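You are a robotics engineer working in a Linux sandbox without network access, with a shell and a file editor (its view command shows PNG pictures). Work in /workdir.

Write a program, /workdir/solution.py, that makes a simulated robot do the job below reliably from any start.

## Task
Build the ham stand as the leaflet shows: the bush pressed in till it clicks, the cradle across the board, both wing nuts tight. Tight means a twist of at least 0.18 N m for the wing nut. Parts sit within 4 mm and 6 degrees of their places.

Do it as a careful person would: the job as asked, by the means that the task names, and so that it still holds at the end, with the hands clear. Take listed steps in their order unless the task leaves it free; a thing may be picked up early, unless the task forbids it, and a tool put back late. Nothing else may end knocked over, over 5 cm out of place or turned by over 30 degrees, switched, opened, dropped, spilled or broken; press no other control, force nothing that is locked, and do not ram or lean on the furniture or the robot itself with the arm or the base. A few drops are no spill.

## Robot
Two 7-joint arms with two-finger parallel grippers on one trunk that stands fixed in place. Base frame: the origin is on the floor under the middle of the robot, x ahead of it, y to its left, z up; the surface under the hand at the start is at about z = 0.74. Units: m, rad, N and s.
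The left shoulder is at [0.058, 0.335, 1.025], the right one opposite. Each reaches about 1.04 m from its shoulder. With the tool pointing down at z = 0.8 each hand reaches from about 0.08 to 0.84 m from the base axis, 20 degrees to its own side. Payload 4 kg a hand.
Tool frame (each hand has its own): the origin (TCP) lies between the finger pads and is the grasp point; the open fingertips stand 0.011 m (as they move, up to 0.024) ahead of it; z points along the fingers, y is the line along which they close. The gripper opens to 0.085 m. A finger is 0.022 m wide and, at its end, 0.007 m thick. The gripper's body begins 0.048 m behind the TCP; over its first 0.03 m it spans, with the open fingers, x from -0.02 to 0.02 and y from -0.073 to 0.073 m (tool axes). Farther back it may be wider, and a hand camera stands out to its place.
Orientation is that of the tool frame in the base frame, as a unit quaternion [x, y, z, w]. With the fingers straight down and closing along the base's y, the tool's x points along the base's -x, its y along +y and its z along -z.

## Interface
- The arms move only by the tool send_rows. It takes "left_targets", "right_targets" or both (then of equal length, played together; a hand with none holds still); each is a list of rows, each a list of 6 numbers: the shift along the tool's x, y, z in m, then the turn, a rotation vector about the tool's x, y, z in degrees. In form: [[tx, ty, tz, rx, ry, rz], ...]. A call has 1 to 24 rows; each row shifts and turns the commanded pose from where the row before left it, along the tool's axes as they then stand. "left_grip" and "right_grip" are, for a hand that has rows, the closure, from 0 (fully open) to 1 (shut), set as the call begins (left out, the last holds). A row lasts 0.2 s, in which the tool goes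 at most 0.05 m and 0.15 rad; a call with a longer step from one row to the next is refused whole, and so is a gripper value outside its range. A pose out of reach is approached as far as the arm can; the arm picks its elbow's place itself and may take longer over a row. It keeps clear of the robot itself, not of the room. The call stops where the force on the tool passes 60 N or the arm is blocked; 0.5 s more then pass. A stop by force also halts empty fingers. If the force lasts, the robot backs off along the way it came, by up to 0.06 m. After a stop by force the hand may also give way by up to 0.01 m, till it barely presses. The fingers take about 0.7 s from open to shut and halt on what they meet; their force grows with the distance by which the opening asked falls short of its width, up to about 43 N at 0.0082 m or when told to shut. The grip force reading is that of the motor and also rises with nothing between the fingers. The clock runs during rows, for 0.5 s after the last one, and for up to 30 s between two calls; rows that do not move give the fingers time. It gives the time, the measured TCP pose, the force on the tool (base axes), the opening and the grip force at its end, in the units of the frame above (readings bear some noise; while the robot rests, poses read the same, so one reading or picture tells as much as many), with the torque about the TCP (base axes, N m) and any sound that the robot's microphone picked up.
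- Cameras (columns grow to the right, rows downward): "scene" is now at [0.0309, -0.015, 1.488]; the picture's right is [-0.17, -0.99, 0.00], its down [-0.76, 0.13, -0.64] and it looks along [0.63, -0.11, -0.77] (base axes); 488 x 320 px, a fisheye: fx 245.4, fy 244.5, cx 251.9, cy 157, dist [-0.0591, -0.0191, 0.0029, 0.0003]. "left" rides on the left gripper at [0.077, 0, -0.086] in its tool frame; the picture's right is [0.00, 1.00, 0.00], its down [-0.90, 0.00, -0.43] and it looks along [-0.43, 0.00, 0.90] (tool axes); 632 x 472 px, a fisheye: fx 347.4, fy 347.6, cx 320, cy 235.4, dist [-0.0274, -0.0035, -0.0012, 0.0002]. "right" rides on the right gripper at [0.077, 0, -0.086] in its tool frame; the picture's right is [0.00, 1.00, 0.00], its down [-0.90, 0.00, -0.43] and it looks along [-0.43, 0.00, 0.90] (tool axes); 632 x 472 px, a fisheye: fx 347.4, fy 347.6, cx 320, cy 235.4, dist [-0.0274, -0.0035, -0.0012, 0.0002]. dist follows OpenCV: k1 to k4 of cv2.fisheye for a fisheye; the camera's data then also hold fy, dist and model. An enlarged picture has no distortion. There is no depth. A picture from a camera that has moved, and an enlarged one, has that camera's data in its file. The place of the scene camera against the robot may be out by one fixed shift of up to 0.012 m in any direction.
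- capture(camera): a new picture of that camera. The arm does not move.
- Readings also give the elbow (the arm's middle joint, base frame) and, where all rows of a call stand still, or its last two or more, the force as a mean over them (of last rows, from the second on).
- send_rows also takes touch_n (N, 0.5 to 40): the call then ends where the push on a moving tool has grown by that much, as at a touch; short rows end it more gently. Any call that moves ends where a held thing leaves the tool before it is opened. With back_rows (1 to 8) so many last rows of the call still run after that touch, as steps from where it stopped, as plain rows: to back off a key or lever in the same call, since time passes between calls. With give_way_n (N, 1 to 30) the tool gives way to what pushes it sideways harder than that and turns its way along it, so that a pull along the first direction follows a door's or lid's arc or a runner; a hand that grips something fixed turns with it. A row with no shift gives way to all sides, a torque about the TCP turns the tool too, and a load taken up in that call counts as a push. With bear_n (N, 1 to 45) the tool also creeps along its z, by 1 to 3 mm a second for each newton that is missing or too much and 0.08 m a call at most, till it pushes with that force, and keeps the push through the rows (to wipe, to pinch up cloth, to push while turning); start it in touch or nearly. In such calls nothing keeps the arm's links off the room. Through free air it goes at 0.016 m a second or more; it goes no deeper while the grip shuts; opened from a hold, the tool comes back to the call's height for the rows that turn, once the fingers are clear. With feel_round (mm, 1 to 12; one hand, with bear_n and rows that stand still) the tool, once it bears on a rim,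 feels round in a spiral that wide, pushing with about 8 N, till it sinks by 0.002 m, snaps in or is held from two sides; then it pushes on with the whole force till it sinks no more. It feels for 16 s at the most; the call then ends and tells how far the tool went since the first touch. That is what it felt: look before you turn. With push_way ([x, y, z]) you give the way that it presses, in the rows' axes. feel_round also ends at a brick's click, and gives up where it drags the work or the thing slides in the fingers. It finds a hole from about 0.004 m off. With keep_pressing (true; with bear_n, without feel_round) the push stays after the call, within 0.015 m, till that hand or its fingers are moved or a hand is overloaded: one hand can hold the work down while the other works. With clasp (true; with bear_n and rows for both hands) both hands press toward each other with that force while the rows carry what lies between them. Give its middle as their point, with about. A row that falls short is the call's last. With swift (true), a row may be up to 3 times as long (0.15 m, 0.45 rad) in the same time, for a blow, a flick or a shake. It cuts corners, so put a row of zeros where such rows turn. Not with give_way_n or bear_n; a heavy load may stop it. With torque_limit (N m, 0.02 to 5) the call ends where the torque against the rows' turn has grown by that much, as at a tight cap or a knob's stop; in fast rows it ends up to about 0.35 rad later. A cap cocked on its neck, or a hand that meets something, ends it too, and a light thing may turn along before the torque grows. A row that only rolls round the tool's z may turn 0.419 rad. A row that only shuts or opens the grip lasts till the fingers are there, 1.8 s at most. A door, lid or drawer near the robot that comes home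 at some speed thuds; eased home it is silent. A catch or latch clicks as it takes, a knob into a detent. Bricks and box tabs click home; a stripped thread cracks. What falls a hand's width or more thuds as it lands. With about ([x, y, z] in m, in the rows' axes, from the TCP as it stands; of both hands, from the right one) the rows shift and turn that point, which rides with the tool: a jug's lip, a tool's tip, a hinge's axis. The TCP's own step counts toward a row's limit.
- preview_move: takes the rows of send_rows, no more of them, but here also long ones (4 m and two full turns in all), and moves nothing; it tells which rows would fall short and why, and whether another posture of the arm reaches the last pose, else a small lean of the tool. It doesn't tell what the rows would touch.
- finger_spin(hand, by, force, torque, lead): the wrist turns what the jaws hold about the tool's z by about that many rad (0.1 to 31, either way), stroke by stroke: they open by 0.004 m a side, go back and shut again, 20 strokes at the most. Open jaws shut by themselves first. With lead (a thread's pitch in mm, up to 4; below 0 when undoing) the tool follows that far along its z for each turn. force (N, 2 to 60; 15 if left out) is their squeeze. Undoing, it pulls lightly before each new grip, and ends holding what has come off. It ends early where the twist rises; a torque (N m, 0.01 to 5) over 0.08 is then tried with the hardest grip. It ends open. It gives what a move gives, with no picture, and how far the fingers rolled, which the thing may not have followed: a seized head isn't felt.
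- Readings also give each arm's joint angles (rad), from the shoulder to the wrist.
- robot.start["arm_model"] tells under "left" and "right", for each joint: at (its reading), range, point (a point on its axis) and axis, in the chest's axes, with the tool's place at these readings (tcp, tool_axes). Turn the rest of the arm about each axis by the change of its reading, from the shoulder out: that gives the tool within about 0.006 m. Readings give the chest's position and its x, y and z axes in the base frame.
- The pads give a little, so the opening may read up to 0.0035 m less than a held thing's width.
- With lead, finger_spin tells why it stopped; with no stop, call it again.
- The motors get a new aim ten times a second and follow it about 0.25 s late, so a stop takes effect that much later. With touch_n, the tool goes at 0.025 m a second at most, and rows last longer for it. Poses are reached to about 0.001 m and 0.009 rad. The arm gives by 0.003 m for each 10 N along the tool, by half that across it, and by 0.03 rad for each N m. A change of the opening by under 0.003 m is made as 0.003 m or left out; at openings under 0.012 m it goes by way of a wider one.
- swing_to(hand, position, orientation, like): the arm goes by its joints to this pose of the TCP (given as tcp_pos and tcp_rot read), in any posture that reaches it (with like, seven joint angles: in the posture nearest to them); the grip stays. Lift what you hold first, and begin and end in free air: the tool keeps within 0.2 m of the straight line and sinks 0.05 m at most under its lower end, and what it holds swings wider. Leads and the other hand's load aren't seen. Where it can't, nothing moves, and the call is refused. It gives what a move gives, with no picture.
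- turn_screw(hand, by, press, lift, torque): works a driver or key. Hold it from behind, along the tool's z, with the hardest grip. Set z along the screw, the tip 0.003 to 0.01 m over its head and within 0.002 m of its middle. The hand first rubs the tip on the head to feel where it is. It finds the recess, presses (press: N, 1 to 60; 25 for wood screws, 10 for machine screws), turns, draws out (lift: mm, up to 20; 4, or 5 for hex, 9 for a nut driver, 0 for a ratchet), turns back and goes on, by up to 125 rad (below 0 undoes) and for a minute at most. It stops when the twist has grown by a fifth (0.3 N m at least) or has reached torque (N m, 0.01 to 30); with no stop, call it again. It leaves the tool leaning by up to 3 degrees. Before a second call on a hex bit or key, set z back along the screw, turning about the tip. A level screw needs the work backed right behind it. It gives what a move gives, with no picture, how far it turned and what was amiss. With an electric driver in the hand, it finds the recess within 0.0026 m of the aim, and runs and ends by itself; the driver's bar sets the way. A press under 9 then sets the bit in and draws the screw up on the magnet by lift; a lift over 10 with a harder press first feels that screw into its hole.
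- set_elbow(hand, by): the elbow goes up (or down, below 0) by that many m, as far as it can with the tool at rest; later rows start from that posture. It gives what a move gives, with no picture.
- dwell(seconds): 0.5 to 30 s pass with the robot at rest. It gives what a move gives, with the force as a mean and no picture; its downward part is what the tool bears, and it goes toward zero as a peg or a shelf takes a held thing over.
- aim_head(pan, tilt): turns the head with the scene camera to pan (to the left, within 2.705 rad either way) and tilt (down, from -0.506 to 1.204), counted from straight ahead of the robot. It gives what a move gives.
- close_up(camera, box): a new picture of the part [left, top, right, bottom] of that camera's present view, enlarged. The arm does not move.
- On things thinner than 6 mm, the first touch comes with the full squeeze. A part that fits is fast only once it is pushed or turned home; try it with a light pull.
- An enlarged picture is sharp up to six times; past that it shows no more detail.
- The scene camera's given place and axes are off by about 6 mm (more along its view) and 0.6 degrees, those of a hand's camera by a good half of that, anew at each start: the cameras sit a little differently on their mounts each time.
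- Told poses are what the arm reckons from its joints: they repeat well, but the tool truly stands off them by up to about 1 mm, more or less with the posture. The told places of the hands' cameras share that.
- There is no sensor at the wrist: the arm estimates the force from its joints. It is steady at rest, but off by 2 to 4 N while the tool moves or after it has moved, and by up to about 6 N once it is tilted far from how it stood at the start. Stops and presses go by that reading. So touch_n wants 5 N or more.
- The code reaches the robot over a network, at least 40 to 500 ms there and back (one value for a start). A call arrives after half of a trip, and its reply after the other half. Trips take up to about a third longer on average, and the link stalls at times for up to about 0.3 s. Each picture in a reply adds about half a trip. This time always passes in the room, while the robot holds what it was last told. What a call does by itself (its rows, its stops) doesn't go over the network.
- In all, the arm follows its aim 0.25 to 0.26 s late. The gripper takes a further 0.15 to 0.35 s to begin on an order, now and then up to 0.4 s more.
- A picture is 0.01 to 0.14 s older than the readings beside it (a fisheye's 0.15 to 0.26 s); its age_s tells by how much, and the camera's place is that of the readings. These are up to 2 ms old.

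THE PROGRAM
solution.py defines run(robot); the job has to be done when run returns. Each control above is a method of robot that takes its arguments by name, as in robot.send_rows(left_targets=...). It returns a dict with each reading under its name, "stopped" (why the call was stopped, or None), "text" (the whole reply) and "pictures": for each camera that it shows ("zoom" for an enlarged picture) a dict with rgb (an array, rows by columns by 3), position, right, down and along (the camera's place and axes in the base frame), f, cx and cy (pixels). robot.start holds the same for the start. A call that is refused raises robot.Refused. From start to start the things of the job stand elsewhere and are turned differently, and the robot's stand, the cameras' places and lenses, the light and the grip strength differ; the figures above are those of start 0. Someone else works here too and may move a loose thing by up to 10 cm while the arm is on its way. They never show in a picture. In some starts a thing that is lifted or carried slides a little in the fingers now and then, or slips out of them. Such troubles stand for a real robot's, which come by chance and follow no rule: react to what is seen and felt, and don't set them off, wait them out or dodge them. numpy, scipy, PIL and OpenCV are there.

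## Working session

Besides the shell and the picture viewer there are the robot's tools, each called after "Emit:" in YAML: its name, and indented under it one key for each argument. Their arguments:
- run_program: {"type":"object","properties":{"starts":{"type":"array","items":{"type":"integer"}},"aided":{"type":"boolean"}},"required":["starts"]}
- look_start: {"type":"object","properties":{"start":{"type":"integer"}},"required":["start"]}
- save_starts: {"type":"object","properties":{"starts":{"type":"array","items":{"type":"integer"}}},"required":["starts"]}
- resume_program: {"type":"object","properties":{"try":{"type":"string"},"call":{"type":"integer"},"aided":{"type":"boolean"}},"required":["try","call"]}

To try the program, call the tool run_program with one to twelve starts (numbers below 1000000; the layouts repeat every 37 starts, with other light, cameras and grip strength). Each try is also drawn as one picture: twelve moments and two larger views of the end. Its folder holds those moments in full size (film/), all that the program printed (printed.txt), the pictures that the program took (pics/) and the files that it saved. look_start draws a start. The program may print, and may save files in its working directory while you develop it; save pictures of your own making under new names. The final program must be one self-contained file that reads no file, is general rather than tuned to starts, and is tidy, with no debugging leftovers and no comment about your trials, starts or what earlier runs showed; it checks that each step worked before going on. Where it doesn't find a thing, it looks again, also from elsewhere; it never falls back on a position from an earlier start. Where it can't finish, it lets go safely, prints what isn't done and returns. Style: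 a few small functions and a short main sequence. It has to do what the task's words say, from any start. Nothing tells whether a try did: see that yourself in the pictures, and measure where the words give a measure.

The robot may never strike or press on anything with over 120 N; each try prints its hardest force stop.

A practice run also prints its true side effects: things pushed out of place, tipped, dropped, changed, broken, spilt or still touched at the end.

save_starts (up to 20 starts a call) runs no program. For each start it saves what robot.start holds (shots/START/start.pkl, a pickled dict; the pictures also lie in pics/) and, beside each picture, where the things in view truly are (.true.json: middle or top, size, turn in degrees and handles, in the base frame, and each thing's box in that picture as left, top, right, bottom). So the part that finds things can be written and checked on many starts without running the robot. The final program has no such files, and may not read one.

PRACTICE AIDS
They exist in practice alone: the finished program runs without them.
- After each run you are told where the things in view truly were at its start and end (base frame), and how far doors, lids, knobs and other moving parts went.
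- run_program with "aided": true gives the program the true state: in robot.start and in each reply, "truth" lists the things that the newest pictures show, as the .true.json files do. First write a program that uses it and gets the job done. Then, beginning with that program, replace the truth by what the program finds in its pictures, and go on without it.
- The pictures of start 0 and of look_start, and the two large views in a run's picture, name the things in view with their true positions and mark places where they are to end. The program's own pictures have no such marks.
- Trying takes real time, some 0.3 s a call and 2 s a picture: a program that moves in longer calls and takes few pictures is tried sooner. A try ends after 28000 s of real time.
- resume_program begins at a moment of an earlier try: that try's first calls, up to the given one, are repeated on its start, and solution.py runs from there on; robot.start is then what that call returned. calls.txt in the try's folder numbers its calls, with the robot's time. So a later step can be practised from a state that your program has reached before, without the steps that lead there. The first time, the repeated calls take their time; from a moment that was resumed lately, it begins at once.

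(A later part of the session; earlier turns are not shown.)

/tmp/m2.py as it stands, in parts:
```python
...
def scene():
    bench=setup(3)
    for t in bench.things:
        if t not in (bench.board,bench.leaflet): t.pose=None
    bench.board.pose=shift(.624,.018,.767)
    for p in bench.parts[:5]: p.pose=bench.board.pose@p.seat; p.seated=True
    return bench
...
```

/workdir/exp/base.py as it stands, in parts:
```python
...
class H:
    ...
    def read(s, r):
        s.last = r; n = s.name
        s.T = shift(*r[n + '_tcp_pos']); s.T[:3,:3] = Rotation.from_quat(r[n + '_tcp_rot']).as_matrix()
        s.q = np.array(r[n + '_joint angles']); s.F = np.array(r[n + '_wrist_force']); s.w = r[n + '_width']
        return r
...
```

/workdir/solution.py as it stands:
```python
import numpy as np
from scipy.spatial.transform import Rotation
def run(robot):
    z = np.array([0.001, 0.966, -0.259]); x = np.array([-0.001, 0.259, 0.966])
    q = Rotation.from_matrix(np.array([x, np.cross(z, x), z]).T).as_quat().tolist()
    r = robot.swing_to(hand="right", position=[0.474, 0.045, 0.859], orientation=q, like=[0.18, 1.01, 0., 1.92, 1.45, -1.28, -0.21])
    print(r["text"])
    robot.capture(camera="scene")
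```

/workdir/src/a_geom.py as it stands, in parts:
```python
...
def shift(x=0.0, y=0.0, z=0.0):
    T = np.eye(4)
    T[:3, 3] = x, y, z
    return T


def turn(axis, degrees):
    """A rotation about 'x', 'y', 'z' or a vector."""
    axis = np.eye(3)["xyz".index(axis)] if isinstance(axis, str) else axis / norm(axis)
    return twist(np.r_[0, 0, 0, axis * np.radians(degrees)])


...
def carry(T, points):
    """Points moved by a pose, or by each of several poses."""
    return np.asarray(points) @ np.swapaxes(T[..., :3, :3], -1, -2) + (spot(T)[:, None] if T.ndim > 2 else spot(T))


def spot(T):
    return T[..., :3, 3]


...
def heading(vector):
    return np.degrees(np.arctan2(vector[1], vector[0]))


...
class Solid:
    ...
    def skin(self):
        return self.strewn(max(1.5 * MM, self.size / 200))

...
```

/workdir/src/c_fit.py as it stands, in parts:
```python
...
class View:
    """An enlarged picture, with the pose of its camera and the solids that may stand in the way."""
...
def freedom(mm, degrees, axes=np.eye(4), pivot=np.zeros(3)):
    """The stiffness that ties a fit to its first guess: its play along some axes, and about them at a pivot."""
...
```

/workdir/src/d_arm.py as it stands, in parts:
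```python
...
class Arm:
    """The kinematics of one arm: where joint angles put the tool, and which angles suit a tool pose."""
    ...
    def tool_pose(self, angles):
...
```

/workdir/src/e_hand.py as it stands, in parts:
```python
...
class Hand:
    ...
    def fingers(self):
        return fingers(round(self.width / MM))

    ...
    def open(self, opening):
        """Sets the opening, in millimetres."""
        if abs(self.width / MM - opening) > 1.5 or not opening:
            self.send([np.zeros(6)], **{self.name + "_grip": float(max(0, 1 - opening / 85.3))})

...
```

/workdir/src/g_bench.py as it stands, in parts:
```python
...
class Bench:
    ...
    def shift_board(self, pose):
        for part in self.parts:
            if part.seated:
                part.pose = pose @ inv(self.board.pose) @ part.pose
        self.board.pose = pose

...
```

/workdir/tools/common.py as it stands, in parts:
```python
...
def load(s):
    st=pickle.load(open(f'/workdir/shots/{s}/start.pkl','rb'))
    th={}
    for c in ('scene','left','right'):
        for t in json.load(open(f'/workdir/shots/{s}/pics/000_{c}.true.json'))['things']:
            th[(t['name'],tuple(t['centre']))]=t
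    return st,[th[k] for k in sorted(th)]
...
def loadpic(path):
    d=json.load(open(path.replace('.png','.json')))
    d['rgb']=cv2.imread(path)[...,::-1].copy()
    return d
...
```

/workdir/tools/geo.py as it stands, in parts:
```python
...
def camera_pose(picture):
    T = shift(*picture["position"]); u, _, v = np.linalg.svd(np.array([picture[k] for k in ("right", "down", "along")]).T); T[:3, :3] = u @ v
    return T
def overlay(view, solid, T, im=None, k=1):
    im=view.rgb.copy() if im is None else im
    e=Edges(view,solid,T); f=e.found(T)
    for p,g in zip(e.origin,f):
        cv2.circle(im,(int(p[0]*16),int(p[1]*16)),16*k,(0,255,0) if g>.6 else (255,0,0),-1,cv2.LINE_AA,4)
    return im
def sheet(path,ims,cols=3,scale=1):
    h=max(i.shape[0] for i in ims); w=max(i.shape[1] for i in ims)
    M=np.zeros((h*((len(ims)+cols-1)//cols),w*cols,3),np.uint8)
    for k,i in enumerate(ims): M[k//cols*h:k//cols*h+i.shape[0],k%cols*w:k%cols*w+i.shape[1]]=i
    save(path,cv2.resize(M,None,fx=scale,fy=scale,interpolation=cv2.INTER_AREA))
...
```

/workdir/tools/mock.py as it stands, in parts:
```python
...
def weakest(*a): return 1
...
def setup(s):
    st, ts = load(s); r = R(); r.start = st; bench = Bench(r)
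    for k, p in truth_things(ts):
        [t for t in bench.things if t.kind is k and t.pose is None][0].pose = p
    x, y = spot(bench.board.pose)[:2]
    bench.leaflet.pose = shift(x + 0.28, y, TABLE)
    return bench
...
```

View /workdir/view/a.png

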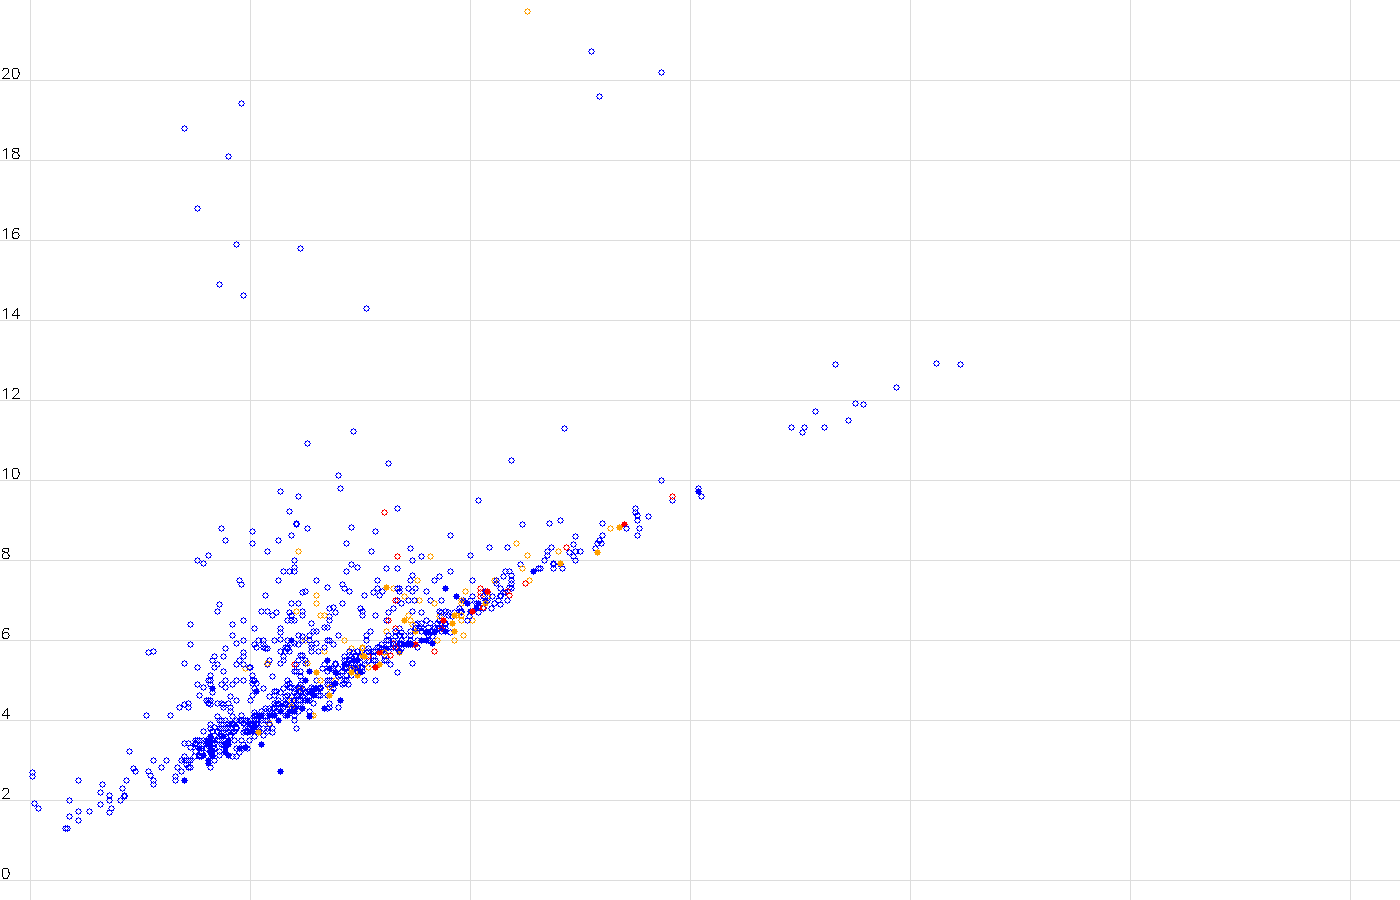

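```bash
cd /workdir; cat > /tmp/m4.py <<'E'
exec(open('/tmp/m2.py').read().split("bench=scene()")[0])
from scipy.spatial import cKDTree
bench=scene(); L,H=bench.hands
bench.shift_board(shift(.625,.02,.767))
a=np.array([0.279, 0.15, -0.03, 1.939, 0.01, 0.607, -0.014]); b=np.array([0.15, 1.014, -0.042, 1.923, 1.459, -1.241, -0.206])
path=H.arm.tool_pose(a+np.linspace(0,1,21)[:,None]*(b-a))
cr=cKDTree(carry(bench.parts[2].pose,CRADLE.solid.skin)); up=cKDTree(carry(bench.parts[4].pose,UPRIGHT.solid.skin))
inh=inv(path[-1])@shift(0.475,0.053,0.844)@shift(*-BRACE.solid.middle)
for T in path:
    out=[]
    for n,P in (('fing',fingers(79).skin[::5]),('body',BODY.skin[::3]),('brace',carry(inh,BRACE.solid.skin))):
        d,_=cr.query(carry(T,P)); out.append('%s %3.0f %s'%(n,d.min()*1000,np.round(P[d.argmin()]*1000)))
    print(spot(T),T[:3,2],T[:3,1],' | '.join(out))
print(H.arm.lengths)
E
python3 /tmp/m4.py
```

```text
[ 0.507 -0.188  1.006] [ 0.411  0.129 -0.902] [ 0.296 -0.955 -0.002] fing 178 [  2. -46.  13.] | body 240 [  3. -51. -48.] | brace 172 [-38. -39.  25.]
[ 0.535 -0.194  0.999] [ 0.465  0.108 -0.878] [ 0.319 -0.946  0.053] fing 160 [ -9. -46.  13.] | body 219 [-19. -71. -48.] | brace 150 [-38. -39.  25.]
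[ 0.561 -0.196  0.992] [ 0.516  0.098 -0.851] [ 0.346 -0.932  0.103] fing 146 [ -9. -46.  13.] | body 199 [-19. -71. -48.] | brace 133 [-38. -39.  25.]
[ 0.585 -0.195  0.986] [ 0.561  0.099 -0.822] [ 0.378 -0.914  0.148] fing 135 [ -9. -46.  13.] | body 181 [-19. -71. -48.] | brace 120 [-38. -39.  25.]
[ 0.607 -0.191  0.98 ] [ 0.601  0.111 -0.791] [ 0.413 -0.891  0.188] fing 128 [ -9. -46.  13.] | body 165 [-19. -71. -48.] | brace 111 [-38. -39.  25.]
[ 0.626 -0.184  0.973] [ 0.635  0.135 -0.761] [ 0.451 -0.864  0.223] fing 122 [-11. -46.  11.] | body 151 [-19. -71. -48.] | brace 104 [-38. -39.  25.]
[ 0.642 -0.174  0.965] [ 0.661  0.17  -0.731] [ 0.493 -0.833  0.251] fing 117 [-11. -46.  11.] | body 137 [-19. -71. -48.] | brace  99 [-38. -39.  25.]
[ 0.655 -0.16   0.957] [ 0.678  0.215 -0.703] [ 0.537 -0.798  0.274] fing 105 [-10. -43.  13.] | body 125 [-19. -71. -48.] | brace  88 [-38. -39.  25.]
[ 0.664 -0.145  0.948] [ 0.686  0.268 -0.676] [ 0.583 -0.759  0.29 ] fing  92 [-10. -43.  13.] | body 113 [-19. -71. -48.] | brace  71 [-38. -39.  25.]
[ 0.669 -0.127  0.938] [ 0.684  0.329 -0.652] [ 0.63  -0.716  0.3  ] fing  81 [-10. -43.  13.] | body 101 [-19. -71. -48.] | brace  57 [-38. -34.  25.]
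[ 0.671 -0.108  0.928] [ 0.67   0.395 -0.628] [ 0.678 -0.67   0.303] fing  72 [-10. -40.  13.] | body  89 [-19. -71. -48.] | brace  46 [-38. -26.  25.]
[ 0.668 -0.088  0.917] [ 0.646  0.465 -0.605] [ 0.726 -0.619  0.299] fing  71 [-10. -40.  13.] | body  78 [-19. -71. -48.] | brace  37 [-38. -14.  25.]
[ 0.66  -0.067  0.906] [ 0.61   0.537 -0.583] [ 0.773 -0.564  0.289] fing  68 [-19. -64. -32.] | body  71 [-19. -71. -48.] | brace  33 [-38.   8.  25.]
[ 0.648 -0.047  0.895] [ 0.562  0.61  -0.559] [ 0.819 -0.506  0.272] fing  65 [-10.  40.  10.] | body  66 [-20. -55. -48.] | brace  33 [-41.  31.  14.]
[ 0.633 -0.028  0.885] [ 0.504  0.68  -0.533] [ 0.861 -0.444  0.248] fing  65 [-19.  60. -25.] | body  61 [-36. -12. -78.] | brace  40 [-41.  40.  14.]
[ 0.613 -0.009  0.876] [ 0.436  0.746 -0.503] [ 0.9   -0.378  0.219] fing  64 [-19. -17. -58.] | body  50 [-36. -12. -78.] | brace  61 [-41.  40.  14.]
[0.59  0.007 0.868] [ 0.359  0.807 -0.469] [ 0.933 -0.309  0.184] fing  63 [-19.  17. -58.] | body  45 [-38.  -1. -81.] | brace  83 [-41.  40.  14.]
[0.564 0.021 0.862] [ 0.276  0.86  -0.428] [ 0.961 -0.237  0.143] fing  63 [-19.  34. -60.] | body  46 [-34.  16. -87.] | brace 100 [-41.  40.  14.]
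[0.536 0.032 0.859] [ 0.187  0.905 -0.381] [ 0.982 -0.161  0.099] fing  66 [-19.  54. -60.] | body  54 [ -32.   19. -100.] | brace 116 [-41.  40.  14.]
[0.506 0.04  0.857] [ 0.096  0.941 -0.326] [ 0.995 -0.084  0.051] fing  71 [-19.  74. -60.] | body  60 [-19.  69. -78.] | brace 134 [-37.  40.  13.]
[0.475 0.045 0.859] [ 0.004  0.965 -0.262] [ 1.    -0.004  0.001] fing  82 [-19.  74. -60.] | body  70 [-19.  69. -78.] | brace 153 [-25.  40.  10.]
[0.421 0.314 0.31 ]
```

```bash
cd /workdir; cat runs/0[4-7]*/log.txt | grep REFUSED | sed 's/^\[[^]]*\]//' | sed 's/[0-9]\+\.[0-9]*/N/g' | sort | uniq -c | sort -rn | head; cat > /tmp/sw2.py <<'E'
exec(open('/workdir/tools/mock.py').read().split("if __name__")[0])
import re,os
bench=setup(3); H={h.name:h for h in bench.hands}
rows=[]
for d in sorted(glob.glob('/workdir/runs/0[4-7]*')):
    if not os.path.exists(d+'/log.txt'): continue
    L=open(d+'/log.txt').read().split('\n')
    for i,l in enumerate(L):
        m=re.match(r'\[(\d+) (\d+)s\] swing (\w+) \[(.*?)\] \[(.*?)\]',l)
        if not m: continue
        ref='REFUSED' in L[i+1]
        a,b=np.array(m[4].split(),float),np.array(m[5].split(),float)
        p=H[m[3]].arm.tool_pose(a+np.linspace(0,1,30)[:,None]*(b-a)); P=spot(p)
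        stray=norm(P-np.linspace(P[0],P[-1],30),axis=1).max()
        u=P[-1]-P[0]; t=np.clip((P-P[0])@u/(u@u+1e-9),0,1); seg=norm(P-P[0]-t[:,None]*u,axis=1).max()
        rows.append((ref,stray,seg,P[[0,-1],2].min()-P[:,2].min(),a[5]*b[5]<0,np.abs(a-b).max()))
        if ref: print(m[3],a,b,'stray %.3f seg %.3f sink %.3f'%rows[-1][1:4])
r=np.array(rows,float)
for lo,hi in ((0,.05),(.05,.1),(.1,.13),(.13,.16),(.16,.175),(.175,.25)):
    s=(r[:,2]>=lo)&(r[:,2]<hi); print(lo,hi,s.sum(),r[s,0].sum(), 'flip',(s&(r[:,4]>0)).sum(),r[s&(r[:,4]>0),0].sum())
E
python3 /tmp/sw2.py | tail -70
```

```text
     69  REFUSED swing_to it found no way there; nothing moved
      1  REFUSED set_elbow N is not a number from -N to N
left [ 0.38  0.99  1.05  0.92  2.33 -1.57 -2.62] [-0.26  0.09  0.    2.01  1.5   0.45 -2.  ] stray 0.179 seg 0.174 sink 0.000
left [ 0.98  0.46  1.69  2.04  1.92 -0.18 -2.59] [ 0.22  0.7   0.    0.77 -0.    1.67 -0.22] stray 0.213 seg 0.180 sink 0.011
right [-0.3   0.61 -0.59  2.05  1.55  0.39  1.58] [ 0.3   0.15 -0.    1.94  1.5  -0.45  2.  ] stray 0.047 seg 0.043 sink 0.000
right [ 0.72  0.98  1.04  1.57  2.52 -1.13  1.55] [-0.26  0.09 -0.    2.01  1.5   0.45  0.  ] stray 0.164 seg 0.155 sink 0.001
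right [ 0.96  0.52  1.73  2.04  1.81 -0.26 -0.51] [ 0.45  1.01 -0.    0.86 -0.02  1.01  0.08] stray 0.215 seg 0.202 sink 0.000
left [ 0.45  0.74 -0.78  1.9   1.64  1.09  0.94] [-0.44  0.96 -0.52  0.85 -0.36  1.5  -1.42] stray 0.127 seg 0.126 sink 0.044
left [ 1.11  1.06  0.07  1.68 -1.1  -0.81  0.41] [ 0.6   0.71  0.    0.58 -2.07 -1.78 -1.36] stray 0.153 seg 0.137 sink 0.000
right [-0.56  0.72 -0.74  1.81  0.79  0.62  2.65] [ 0.3   0.15 -0.    1.94  1.5  -0.45  2.  ] stray 0.102 seg 0.100 sink 0.000
right [ 0.29  0.15 -0.01  1.94  1.5   0.45  0.  ] [ 0.26  1.08 -0.    1.7   1.42 -1.24 -0.36] stray 0.111 seg 0.084 sink 0.000
right [-0.22  0.78 -0.56  1.72  0.55  0.8  -0.49] [-0.07  0.87 -0.57  1.36  1.53 -0.84 -0.84] stray 0.167 seg 0.165 sink 0.000
right [-0.24  0.59 -0.04  1.88  0.03  0.67  1.83] [ 0.3   0.15 -0.    1.94  1.5  -0.45  2.  ] stray 0.171 seg 0.166 sink 0.000
left [ 0.63  0.73 -0.72  1.91  1.55  1.15  0.86] [-0.45  0.78 -0.59  1.12 -0.39  1.35 -1.47] stray 0.130 seg 0.130 sink 0.028
right [ 0.28  0.15 -0.02  1.94  1.49  0.46  0.01] [ 0.27  1.08 -0.    1.7   1.41 -1.23 -0.37] stray 0.111 seg 0.085 sink 0.000
right [ 0.03  0.91  0.01  1.31 -0.01  1.19  0.02] [-0.26  0.09 -0.    2.01  1.5  -0.45  0.  ] stray 0.189 seg 0.182 sink 0.000
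right [ 0.61  1.02  1.04  1.54  2.   -0.95 -2.36] [ 0.3   0.15 -0.    1.94  1.5   0.45 -2.  ] stray 0.086 seg 0.085 sink 0.000
right [ 1.42  0.51  1.62  1.97  1.88 -0.24 -2.6 ] [ 0.73  0.85 -0.    0.53  0.17  1.56 -0.72] stray 0.209 seg 0.204 sink 0.000
left [-0.24  1.09 -0.97  1.24 -2.25 -1.24  0.81] [-0.26  0.09  0.    2.01 -1.5   0.45  0.  ] stray 0.135 seg 0.132 sink 0.000
left [ 0.61  0.98  0.01  1.03 -0.09  1.24 -0.58] [ 1.93  0.66  0.71  1.66  0.72  1.02 -1.94] stray 0.039 seg 0.029 sink 0.000
left [ 0.65  0.82  0.    1.18 -0.    1.15 -0.59] [-0.38  0.82 -0.57  0.99 -1.14  1.72  1.72] stray 0.097 seg 0.041 sink 0.000
right [-0.2   0.62 -0.7   2.1   1.61  0.53  1.38] [ 0.3   0.15 -0.    1.94  1.5  -0.45  2.  ] stray 0.049 seg 0.039 sink 0.000
left [-0.41  1.06 -0.45  1.04  0.43  1.39 -0.01] [-0.26  0.09  0.    2.01  1.5  -0.45  0.  ] stray 0.183 seg 0.183 sink 0.000
right [ 0.1   0.83 -0.65  1.93  1.67  0.68  1.19] [ 0.3   0.15 -0.    1.94  1.5  -0.45  0.  ] stray 0.048 seg 0.033 sink 0.000
right [-0.69  0.46 -1.35  1.92  1.39  0.04  0.35] [ 0.    1.   -0.53  1.7   1.87 -0.6  -0.69] stray 0.065 seg 0.047 sink 0.000
right [0.57 1.   0.05 0.94 0.34 1.94 0.5 ] [ 0.53  0.86 -0.    1.52 -0.81  0.64 -1.47] stray 0.076 seg 0.061 sink 0.002
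left [ 0.12  0.88 -0.61  1.53  0.59  0.92  2.24] [-0.26  0.09  0.    2.01  1.5  -1.    2.  ] stray 0.177 seg 0.172 sink 0.000
right [ 0.83  0.79  0.63  1.68 -0.58  0.87 -2.65] [-0.26  0.09 -0.    2.01  1.5  -0.45 -2.  ] stray 0.172 seg 0.142 sink 0.000
right [-1.36  0.38 -1.41  1.99  0.86 -0.01 -1.18] [ 0.86  1.08  0.5   1.35  0.65 -1.21 -0.8 ] stray 0.214 seg 0.183 sink 0.000
right [-0.25  0.56 -0.76  2.07  1.43  0.55  1.55] [ 0.6   1.19  0.47  0.6   2.18 -1.26  1.36] stray 0.188 seg 0.171 sink 0.000
left [-0.42  0.83  0.    1.42  0.    0.89  0.43] [ 0.3   0.15  0.    1.94 -1.5  -0.45  0.  ] stray 0.164 seg 0.127 sink 0.000
right [ 0.09  0.81 -0.56  1.65  0.53  0.84 -0.43] [ 0.38  1.01 -0.49  0.53 -1.08  0.72 -1.68] stray 0.109 seg 0.109 sink 0.000
right [0.03 0.9  0.   1.3  0.01 1.2  0.01] [-0.26  0.09 -0.    2.01  1.5  -0.45  0.  ] stray 0.188 seg 0.181 sink 0.000
right [-1.35  0.41 -1.42  1.98  1.24  0.03  0.45] [ 0.13  1.12 -0.    1.89  1.48 -1.29 -0.14] stray 0.104 seg 0.096 sink 0.000
right [-0.23  0.6  -0.72  2.    1.4   0.54  1.63] [ 0.6   1.19  0.47  0.62  2.18 -1.26  1.37] stray 0.186 seg 0.173 sink 0.000
right [-0.15  1.51 -1.69  1.09  1.52  0.76  3.05] [ 0.28  0.97 -0.    1.12  1.93 -0.59  1.45] stray 0.073 seg 0.071 sink 0.029
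right [-0.15  1.5  -1.68  1.09  1.5   0.75  3.06] [ 0.61  1.24  0.46  0.53  2.19 -1.25  1.31] stray 0.128 seg 0.127 sink 0.002
left [-0.37  0.86  0.    1.24 -0.    1.04  0.39] [ 0.3   0.15  0.    1.94 -1.5  -0.45  0.  ] stray 0.180 seg 0.137 sink 0.000
left [ 0.29  0.15 -0.01  1.94  1.49  0.45  0.01] [ 0.38  0.84  0.    0.71 -0.1   1.83 -0.39] stray 0.131 seg 0.069 sink 0.002
right [ 0.13  0.83 -0.61  1.93 -1.48 -0.66 -1.96] [ 0.01  1.   -0.52  1.7   1.86 -0.59 -0.67] stray 0.186 seg 0.177 sink 0.000
right [ 0.7   0.81  0.05  1.18 -0.04  1.15 -2.2 ] [ 0.6   0.83 -0.    1.31  0.98 -0.85 -0.78] stray 0.175 seg 0.174 sink 0.001
right [-0.23  0.6  -0.72  2.    1.4   0.54  1.62] [ 0.6   1.19  0.47  0.61  2.18 -1.26  1.36] stray 0.187 seg 0.174 sink 0.000
right [-0.23  0.6  -0.72  2.    1.4   0.54  1.62] [ 0.3   0.15 -0.    1.94  1.5  -0.45  2.  ] stray 0.046 seg 0.043 sink 0.000
left [-0.19  0.09  0.07  2.01 -1.49  0.46 -2.01] [ 0.21  0.94 -0.55  1.99 -0.63 -1.31 -2.6 ] stray 0.118 seg 0.118 sink 0.007
left [ 0.26  0.15 -0.05  1.94 -1.48  0.44  1.98] [-0.13  1.09 -1.03  1.44 -2.33 -0.94  0.61] stray 0.112 seg 0.111 sink 0.000
left [ 0.37  0.8   0.04  1.53 -0.04  0.81 -1.9 ] [ 0.3   0.15  0.    1.94  1.5  -0.45  0.  ] stray 0.153 seg 0.153 sink 0.000
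right [ 0.5   1.18  0.44  0.92  1.97 -1.49  2.13] [ 0.4   1.18  0.47  0.59  1.91 -1.37 -1.58] stray 0.008 seg 0.008 sink 0.000
right [ 0.41  1.12  0.27  1.23  1.64  0.42 -2.23] [ 0.16  0.72 -0.    1.54  1.91 -1.14 -1.  ] stray 0.097 seg 0.086 sink 0.013
left [ 0.27  1.06  1.05  1.25  2.24 -1.32 -2.48] [ 0.3   0.15  0.    1.94  1.5   0.45 -2.  ] stray 0.138 seg 0.135 sink 0.000
left [ 1.43  0.51  1.6   1.98  1.84 -0.21 -2.56] [ 1.57  1.36  0.86  1.77  1.06  0.83 -2.7 ] stray 0.100 seg 0.099 sink 0.000
left [ 1.43  0.51  1.6   1.98  1.84 -0.21 -2.56] [ 1.76  1.08  1.05  1.82  0.98  0.89 -2.34] stray 0.083 seg 0.083 sink 0.000
right [ 0.33  0.88 -0.01  0.56 -0.78  1.8   1.61] [ 0.31  0.92 -0.    1.51 -1.16  0.83 -1.01] stray 0.055 seg 0.052 sink 0.000
left [ 0.46  0.74 -0.77  1.9   1.64  1.09  0.94] [-0.44  0.96 -0.52  0.84 -0.36  1.5  -1.42] stray 0.127 seg 0.126 sink 0.043
right [ 0.11  0.83 -0.01  1.27 -0.3   1.02  1.6 ] [ 0.25  1.03 -0.51  0.94 -1.51  0.7   0.5 ] stray 0.079 seg 0.068 sink 0.000
left [ 0.55  0.75  0.07  0.74 -0.05  1.65 -2.05] [0.67 0.91 0.   1.64 1.64 1.52 0.59] stray 0.121 seg 0.080 sink 0.041
left [ 0.12  0.71  0.66  1.75 -0.55  0.87  0.73] [ 0.3   0.15  0.    1.94 -1.5  -0.45  0.  ] stray 0.115 seg 0.103 sink 0.000
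right [-0.03  0.91 -0.48  1.4   0.69  0.74  2.36] [-0.47  0.71 -0.69  1.94  1.94 -0.96 -0.72] stray 0.160 seg 0.130 sink 0.000
left [ 0.08  0.8  -0.1   1.95  1.57 -1.21 -0.41] [ 0.7   0.64  1.21  0.8   2.45 -1.73  0.13] stray 0.087 seg 0.073 sink 0.000
right [ 0.35  0.15  0.05  1.95 -0.03  0.6  -1.98] [ 0.3   0.15 -0.    1.94  1.5  -1.    0.  ] stray 0.179 seg 0.178 sink 0.000
left [ 0.21  0.83 -0.1   1.64 -1.1   0.78  2.17] [ 0.28  0.85  0.    1.64 -1.19  0.82 -0.91] stray 0.000 seg 0.000 sink 0.000
right [ 0.59  0.88  0.49  1.7   1.68 -1.12  2.35] [ 0.71  0.93  0.55  1.56  1.64 -1.12 -0.95] stray 0.002 seg 0.002 sink 0.000
left [-0.69  1.26 -0.95  1.67 -0.56  0.79  2.18] [-0.08  0.71 -1.07  0.53  0.8   1.84  2.84] stray 0.083 seg 0.043 sink 0.000
right [ 0.31  0.15  0.01  1.94  1.51 -0.46 -0.01] [ 0.64  0.87 -0.    1.12 -0.    1.15 -0.64] stray 0.186 seg 0.172 sink 0.000
right [ 0.62  0.94 -0.02  1.19  0.02  1.02  0.92] [ 0.31  0.87 -0.    1.21 -1.94  1.   -0.95] stray 0.131 seg 0.116 sink 0.000
right [ 0.64  0.89  0.02  1.18 -0.02  1.06 -2.19] [ 0.48  0.68 -0.    1.4   1.03 -0.82 -0.84] stray 0.170 seg 0.169 sink 0.000
left [ 0.15  0.53 -0.81  1.8   1.3   0.54  1.88] [-0.27  0.15  0.    1.57  0.    1.42  0.79] stray 0.153 seg 0.125 sink 0.000
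0 0.05 558 11.0 flip 13 5.0
0.05 0.1 389 18.0 flip 31 11.0
0.1 0.13 95 11.0 flip 27 5.0
0.13 0.16 42 9.0 flip 24 8.0
0.16 0.175 25 11.0 flip 23 11.0
0.175 0.25 20 9.0 flip 13 7.0
```

```bash
cd /workdir; cat src/a_geom.py src/d_arm.py > solution.py; cat >> solution.py <<'E'
import pickle
def run(robot):
    s = pickle.load(open('/workdir/shots/3/start.pkl', 'rb')) if "arm_model" not in robot.start else robot.start
    chest = shift(*s["chest position"]); chest[:3, :3] = np.array(s["chest axes"]).T
    arm = Arm(s["arm_model"]["right"], chest)
    a=np.array([0.279, 0.15, -0.03, 1.939, 0.01, 0.607, -0.014]); b=np.array([0.15, 1.014, -0.042, 1.923, 1.459, -1.241, -0.206])
    for part in (0.2, 0.4, 0.5, 0.6, 0.7, 0.8, 1):
        q = a + part * (b - a); T = arm.tool_pose(q[None])[0]
        r = robot.swing_to(hand="right", position=spot(T).tolist(), orientation=Rotation.from_matrix(T[:3, :3]).as_quat().tolist(), like=q.tolist())
        print(part, np.round(q, 2), r["right_joint angles"], r["right_tcp_pos"], r["clock"])
        robot.capture(camera="right")
    robot.capture(camera="scene")
E
ls shots/3
```

```text
pics
start.pkl
```

Emit:
resume_program:
  try: "078_start35"
  call: 481

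```text
start 35: the program ran to its end; ended at 1100 s after 15 calls; force stops 0; side effects: ham panel is still touched; picture: runs/082_start35/film.png
truly, at the start (base frame, m): ham stand board middle [0.625, 0.02, 0.753], turned -90.0 degrees; upright middle [0.565, 0.414, 0.752], turned -90.0 degrees; spacer sleeve middle [0.5, 0.266, 0.759], turned -90.0 degrees; upright middle [0.565, 0.328, 0.752], turned -90.0 degrees; spacer sleeve middle [0.63, 0.266, 0.759], turned -90.0 degrees; brace panel middle [0.572, -0.256, 0.758], turned 106.0 degrees; hoof saddle middle [0.692, -0.243, 0.757], turned -91.0 degrees; clamp bar middle [0.69, -0.311, 0.756], turned -91.0 degrees; hip cradle middle [0.689, -0.377, 0.783], turned -91.0 degrees; drip dish middle [0.569, -0.364, 0.754], turned -1.0 degrees; wing nut middle [0.48, -0.264, 0.751], turned -57.0 degrees; wing nut middle [0.469, -0.318, 0.751], turned 74.0 degrees; swivel bush middle [0.464, -0.389, 0.755], turned 52.0 degrees; green spares tray middle [0.605, -0.307, 0.751], turned -91.0 degrees; ham stand leaflet middle [0.874, 0.13, 0.873], turned -96.0 degrees; green parts tray middle [0.57, 0.35, 0.746], turned -90.0 degrees
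truly, at the end (base frame, m): ham stand board middle [0.625, 0.02, 0.753], turned -90.0 degrees; upright middle [0.667, 0.155, 0.867], turned -90.0 degrees; spacer sleeve middle [0.5, 0.266, 0.759], turned -90.0 degrees; upright middle [0.583, 0.155, 0.867], turned 90.0 degrees; spacer sleeve middle [0.63, 0.266, 0.759], turned -90.0 degrees; brace panel middle [0.476, 0.051, 0.845], turned 90.0 degrees; hoof saddle middle [0.692, -0.243, 0.757], turned -91.0 degrees; hip cradle middle [0.625, -0.105, 0.797], turned -90.0 degrees; drip dish middle [0.626, 0.03, 0.771], turned -90.0 degrees; wing nut middle [0.481, -0.266, 0.751], turned -57.0 degrees; wing nut middle [0.469, -0.32, 0.751], turned 73.0 degrees; swivel bush middle [0.625, -0.105, 0.765], turned 58.0 degrees; green parts tray middle [0.57, 0.35, 0.746], turned -90.0 degrees; green spares tray middle [0.605, -0.307, 0.751], turned -92.0 degrees; ham stand leaflet middle [0.874, 0.13, 0.873], turned -96.0 degrees
0.2 [ 0.25  0.32 -0.03  1.94  0.3   0.24 -0.05] [0.274, 0.323, -0.009, 1.937, 0.298, 0.237, -0.056] [0.6069, -0.1914, 0.9794] 1089.4
0.4 [ 0.23  0.5  -0.03  1.93  0.59 -0.13 -0.09] [0.236, 0.496, -0.028, 1.937, 0.552, -0.138, -0.054] [0.6643, -0.1441, 0.9482] 1091.4
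0.5 [ 0.21  0.58 -0.04  1.93  0.73 -0.32 -0.11] [0.202, 0.583, -0.054, 1.932, 0.71, -0.312, -0.079] [0.6706, -0.1072, 0.9276] 1092.8
0.6 [ 0.2   0.67 -0.04  1.93  0.88 -0.5  -0.13] [0.183, 0.67, -0.068, 1.927, 0.864, -0.482, -0.108] [0.6605, -0.067, 0.9057] 1094.3
0.7 [ 0.19  0.75 -0.04  1.93  1.02 -0.69 -0.15] [0.202, 0.752, -0.021, 1.932, 1.021, -0.695, -0.15] [0.6323, -0.0273, 0.885] 1095.9
0.8 [ 0.18  0.84 -0.04  1.93  1.17 -0.87 -0.17] [0.145, 0.841, -0.086, 1.925, 1.175, -0.838, -0.154] [0.5898, 0.0069, 0.8678] 1097.5
1 [ 0.15  1.01 -0.04  1.92  1.46 -1.24 -0.21] [0.126, 1.018, -0.077, 1.922, 1.47, -1.215, -0.202] [0.4746, 0.0446, 0.8583] 1099.6
```

```bash
cd /workdir; sed -i 's/for part in (0.2, 0.4, 0.5, 0.6, 0.7, 0.8, 1):/for part in (0.25, 1):/; /capture(camera="right")/d' solution.py
```

```text
(no output)
```

Emit:
resume_program:
  try: "078_start35"
  call: 481

```text
start 35: the program ran to its end; ended at 1095 s after 3 calls; force stops 0; side effects: ham panel is still touched; picture: runs/083_start35/film.png
truly, at the start (base frame, m): ham stand board middle [0.625, 0.02, 0.753], turned -90.0 degrees; upright middle [0.565, 0.414, 0.752], turned -90.0 degrees; spacer sleeve middle [0.5, 0.266, 0.759], turned -90.0 degrees; upright middle [0.565, 0.328, 0.752], turned -90.0 degrees; spacer sleeve middle [0.63, 0.266, 0.759], turned -90.0 degrees; brace panel middle [0.572, -0.256, 0.758], turned 106.0 degrees; hoof saddle middle [0.692, -0.243, 0.757], turned -91.0 degrees; clamp bar middle [0.69, -0.311, 0.756], turned -91.0 degrees; hip cradle middle [0.689, -0.377, 0.783], turned -91.0 degrees; drip dish middle [0.569, -0.364, 0.754], turned -1.0 degrees; wing nut middle [0.48, -0.264, 0.751], turned -57.0 degrees; wing nut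 middle [0.469, -0.318, 0.751], turned 74.0 degrees; swivel bush middle [0.464, -0.389, 0.755], turned 52.0 degrees; green spares tray middle [0.605, -0.307, 0.751], turned -91.0 degrees; ham stand leaflet middle [0.874, 0.13, 0.873], turned -96.0 degrees; green parts tray middle [0.57, 0.35, 0.746], turned -90.0 degrees
truly, at the end (base frame, m): ham stand board middle [0.625, 0.02, 0.753], turned -90.0 degrees; upright middle [0.667, 0.155, 0.867], turned -90.0 degrees; spacer sleeve middle [0.5, 0.266, 0.759], turned -90.0 degrees; upright middle [0.583, 0.155, 0.867], turned 90.0 degrees; spacer sleeve middle [0.63, 0.266, 0.759], turned -90.0 degrees; brace panel middle [0.476, 0.051, 0.844], turned 90.0 degrees; hoof saddle middle [0.692, -0.243, 0.757], turned -91.0 degrees; hip cradle middle [0.625, -0.105, 0.797], turned -90.0 degrees; drip dish middle [0.626, 0.03, 0.771], turned -90.0 degrees; wing nut middle [0.481, -0.266, 0.751], turned -57.0 degrees; wing nut middle [0.469, -0.32, 0.751], turned 73.0 degrees; swivel bush middle [0.625, -0.105, 0.765], turned 58.0 degrees; green parts tray middle [0.57, 0.35, 0.746], turned -90.0 degrees; green spares tray middle [0.605, -0.307, 0.751], turned -92.0 degrees; ham stand leaflet middle [0.874, 0.13, 0.873], turned -96.0 degrees
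0.25 [ 0.25  0.37 -0.03  1.94  0.37  0.14 -0.06] [0.258, 0.365, -0.017, 1.936, 0.316, 0.141, -0.003] [0.626, -0.1837, 0.9727] 1089.6
1 [ 0.15  1.01 -0.04  1.92  1.46 -1.24 -0.21] [0.122, 1.021, -0.082, 1.922, 1.47, -1.211, -0.195] [0.4745, 0.0451, 0.8584] 1095.0
```

```bash
cd /workdir; cat > /tmp/m.py <<'E'
exec(open('/workdir/tools/geo.py').read())
def V(n):
    p=loadpic('/workdir/runs/078_start35/pics/%d_zoom.png'%n); v=View(p,camera_pose(p)); H=v.pose@inv(CAMERA); v.blockers=[(fingers(85 if n>270 and n<405 else 65),H),(PALM,H)]; return v
ims=[]
def lay(x,y): return shift(x,y,.752)@turn('z',180)@ON_BACK@shift(*-UPRIGHT.solid.middle)
print(lay(0,0)[:3,:3])
def uf(ns,places):
    vs=[V(n) for n in ns]; im=[v.rgb.copy() for v in vs]
    for x,y in places:
        r=max((fit(vs,UPRIGHT.solid,lay(x+dx,y+dy),freedom((6,6,1),(.05,.05,3),pivot=lay(0,0)[:3,:3]@UPRIGHT.solid.middle),2) for dx in (-.024,-.012,0,.012,.024) for dy in (-.012,0,.012)),key=lambda f:f.evidence)
        print(ns,'%.2f'%r.match,'weakest %.2f'%weakest(vs,UPRIGHT.solid,r.pose),carry(r.pose,UPRIGHT.solid.middle),'%.1f'%heading(r.pose[:3,2]))
        for v,i in zip(vs,im): overlay(v,UPRIGHT.solid,r.pose,i,k=2)
    ims.extend(im)
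for ns in ([263,266],[275,278],[284,287],[299,303],[309,312],[333,336],[386,389],[411,415]): uf(ns,[(.565,.414),(.56,.335)])
sheet('/workdir/view/a.png',ims,6,0.5)
E
python3 /tmp/m.py; sed -n 226,345p runs/078_start35/calls.txt | awk '{printf "%s:%s:%s  ", $1,$2,$4} END{print ""}'
```

```text
[[-0. -0.  1.]
 [ 0. -1. -0.]
 [ 1.  0.  0.]]
[263, 266] 0.81 weakest 0.83 [0.566 0.415 0.75 ] 0.2
[263, 266] 0.81 weakest 0.78 [0.566 0.329 0.751] 0.0
[275, 278] 0.79 weakest 0.77 [0.59  0.398 0.75 ] 0.2
[275, 278] 0.83 weakest 0.82 [0.564 0.329 0.749] -0.4
[284, 287] 0.91 weakest 0.89 [0.59  0.397 0.751] 0.6
[284, 287] 0.75 weakest 0.80 [0.564 0.327 0.751] 0.2
[299, 303] 0.80 weakest 0.82 [0.59  0.398 0.75 ] 0.1
[299, 303] 0.83 weakest 0.84 [0.564 0.328 0.749] -0.1
[309, 312] 0.92 weakest 0.92 [0.591 0.397 0.751] 0.7
[309, 312] 0.71 weakest 0.74 [0.565 0.327 0.751] 0.2
[333, 336] 0.84 weakest 0.86 [0.59  0.403 0.751] 3.2
[333, 336] 0.89 weakest 0.86 [0.566 0.329 0.752] 0.2
[386, 389] 0.82 weakest 0.82 [0.589 0.404 0.752] 2.7
[386, 389] 0.93 weakest 0.88 [0.564 0.33  0.752] -0.3
[411, 415] 0.82 weakest 0.85 [0.59  0.404 0.75 ] 4.2
[411, 415] 0.81 weakest 0.81 [0.566 0.328 0.751] 0.2
226:391.1:dwell  227:391.2:close_up  228:392.5:send_rows  229:393.6:dwell  230:393.6:close_up  231:400.4:send_rows  232:403.2:send_rows  233:405.8:send_rows  234:407.6:send_rows  235:411.1:swing_to  236:412.3:send_rows  237:413.4:dwell  238:413.5:close_up  239:415.0:send_rows  240:416.1:dwell  241:416.2:close_up  242:428.5:swing_to  243:429.6:dwell  244:429.6:close_up  245:448.5:dwell  246:448.6:close_up  247:452.7:send_rows  248:453.8:dwell  249:453.9:close_up  250:469.5:send_rows  251:481.2:swing_to  252:483.8:send_rows  253:486.4:send_rows  254:487.8:send_rows  255:490.8:swing_to  256:493.0:send_rows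  257:503.8:swing_to  258:505.1:send_rows  259:506.2:dwell  260:506.3:close_up  261:507.9:send_rows  262:509.0:dwell  263:509.1:close_up  264:520.8:swing_to  265:521.9:dwell  266:522.0:close_up  267:540.9:dwell  268:541.0:close_up  269:545.0:send_rows  270:546.1:dwell  271:546.1:close_up  272:553.3:send_rows  273:563.3:send_rows  274:574.4:swing_to  275:577.0:send_rows  276:578.7:send_rows  277:580.1:send_rows  278:582.4:send_rows  279:585.9:swing_to  280:587.2:send_rows  281:588.3:dwell  282:588.4:close_up  283:590.3:send_rows  284:591.4:dwell  285:591.5:close_up  286:600.8:swing_to  287:601.9:dwell  288:602.0:close_up  289:621.6:dwell  290:621.7:close_up  291:625.7:send_rows  292:626.8:dwell  293:626.9:close_up  294:633.9:dwell  295:634.0:close_up  296:639.7:send_rows  297:640.8:dwell  298:640.9:close_up  299:649.6:dwell  300:649.7:close_up  301:654.7:send_rows  302:655.8:dwell  303:655.9:close_up  304:665.4:send_rows  305:666.5:dwell  306:666.6:close_up  307:686.5:dwell  308:686.6:close_up  309:690.6:send_rows  310:691.7:dwell  311:691.8:close_up  312:698.6:dwell  313:698.7:close_up  314:703.6:send_rows  315:704.7:dwell  316:704.9:close_up  317:711.9:dwell  318:712.0:close_up  319:717.0:send_rows  320:718.1:dwell  321:718.2:close_up  322:731.8:swing_to  323:732.9:dwell  324:733.0:close_up  325:752.4:dwell  326:752.5:close_up  327:756.8:send_rows  328:757.9:dwell  329:757.9:close_up  330:772.8:send_rows  331:774.9:send_rows  332:777.5:send_rows  333:779.2:send_rows  334:780.6:send_rows  335:783.0:send_rows  336:785.4:send_rows  337:786.6:send_rows  338:787.7:dwell  339:787.8:close_up  340:789.7:send_rows  341:790.8:dwell  342:790.9:close_up  343:806.5:send_rows  344:809.3:swing_to  345:810.3:send_rows  
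```

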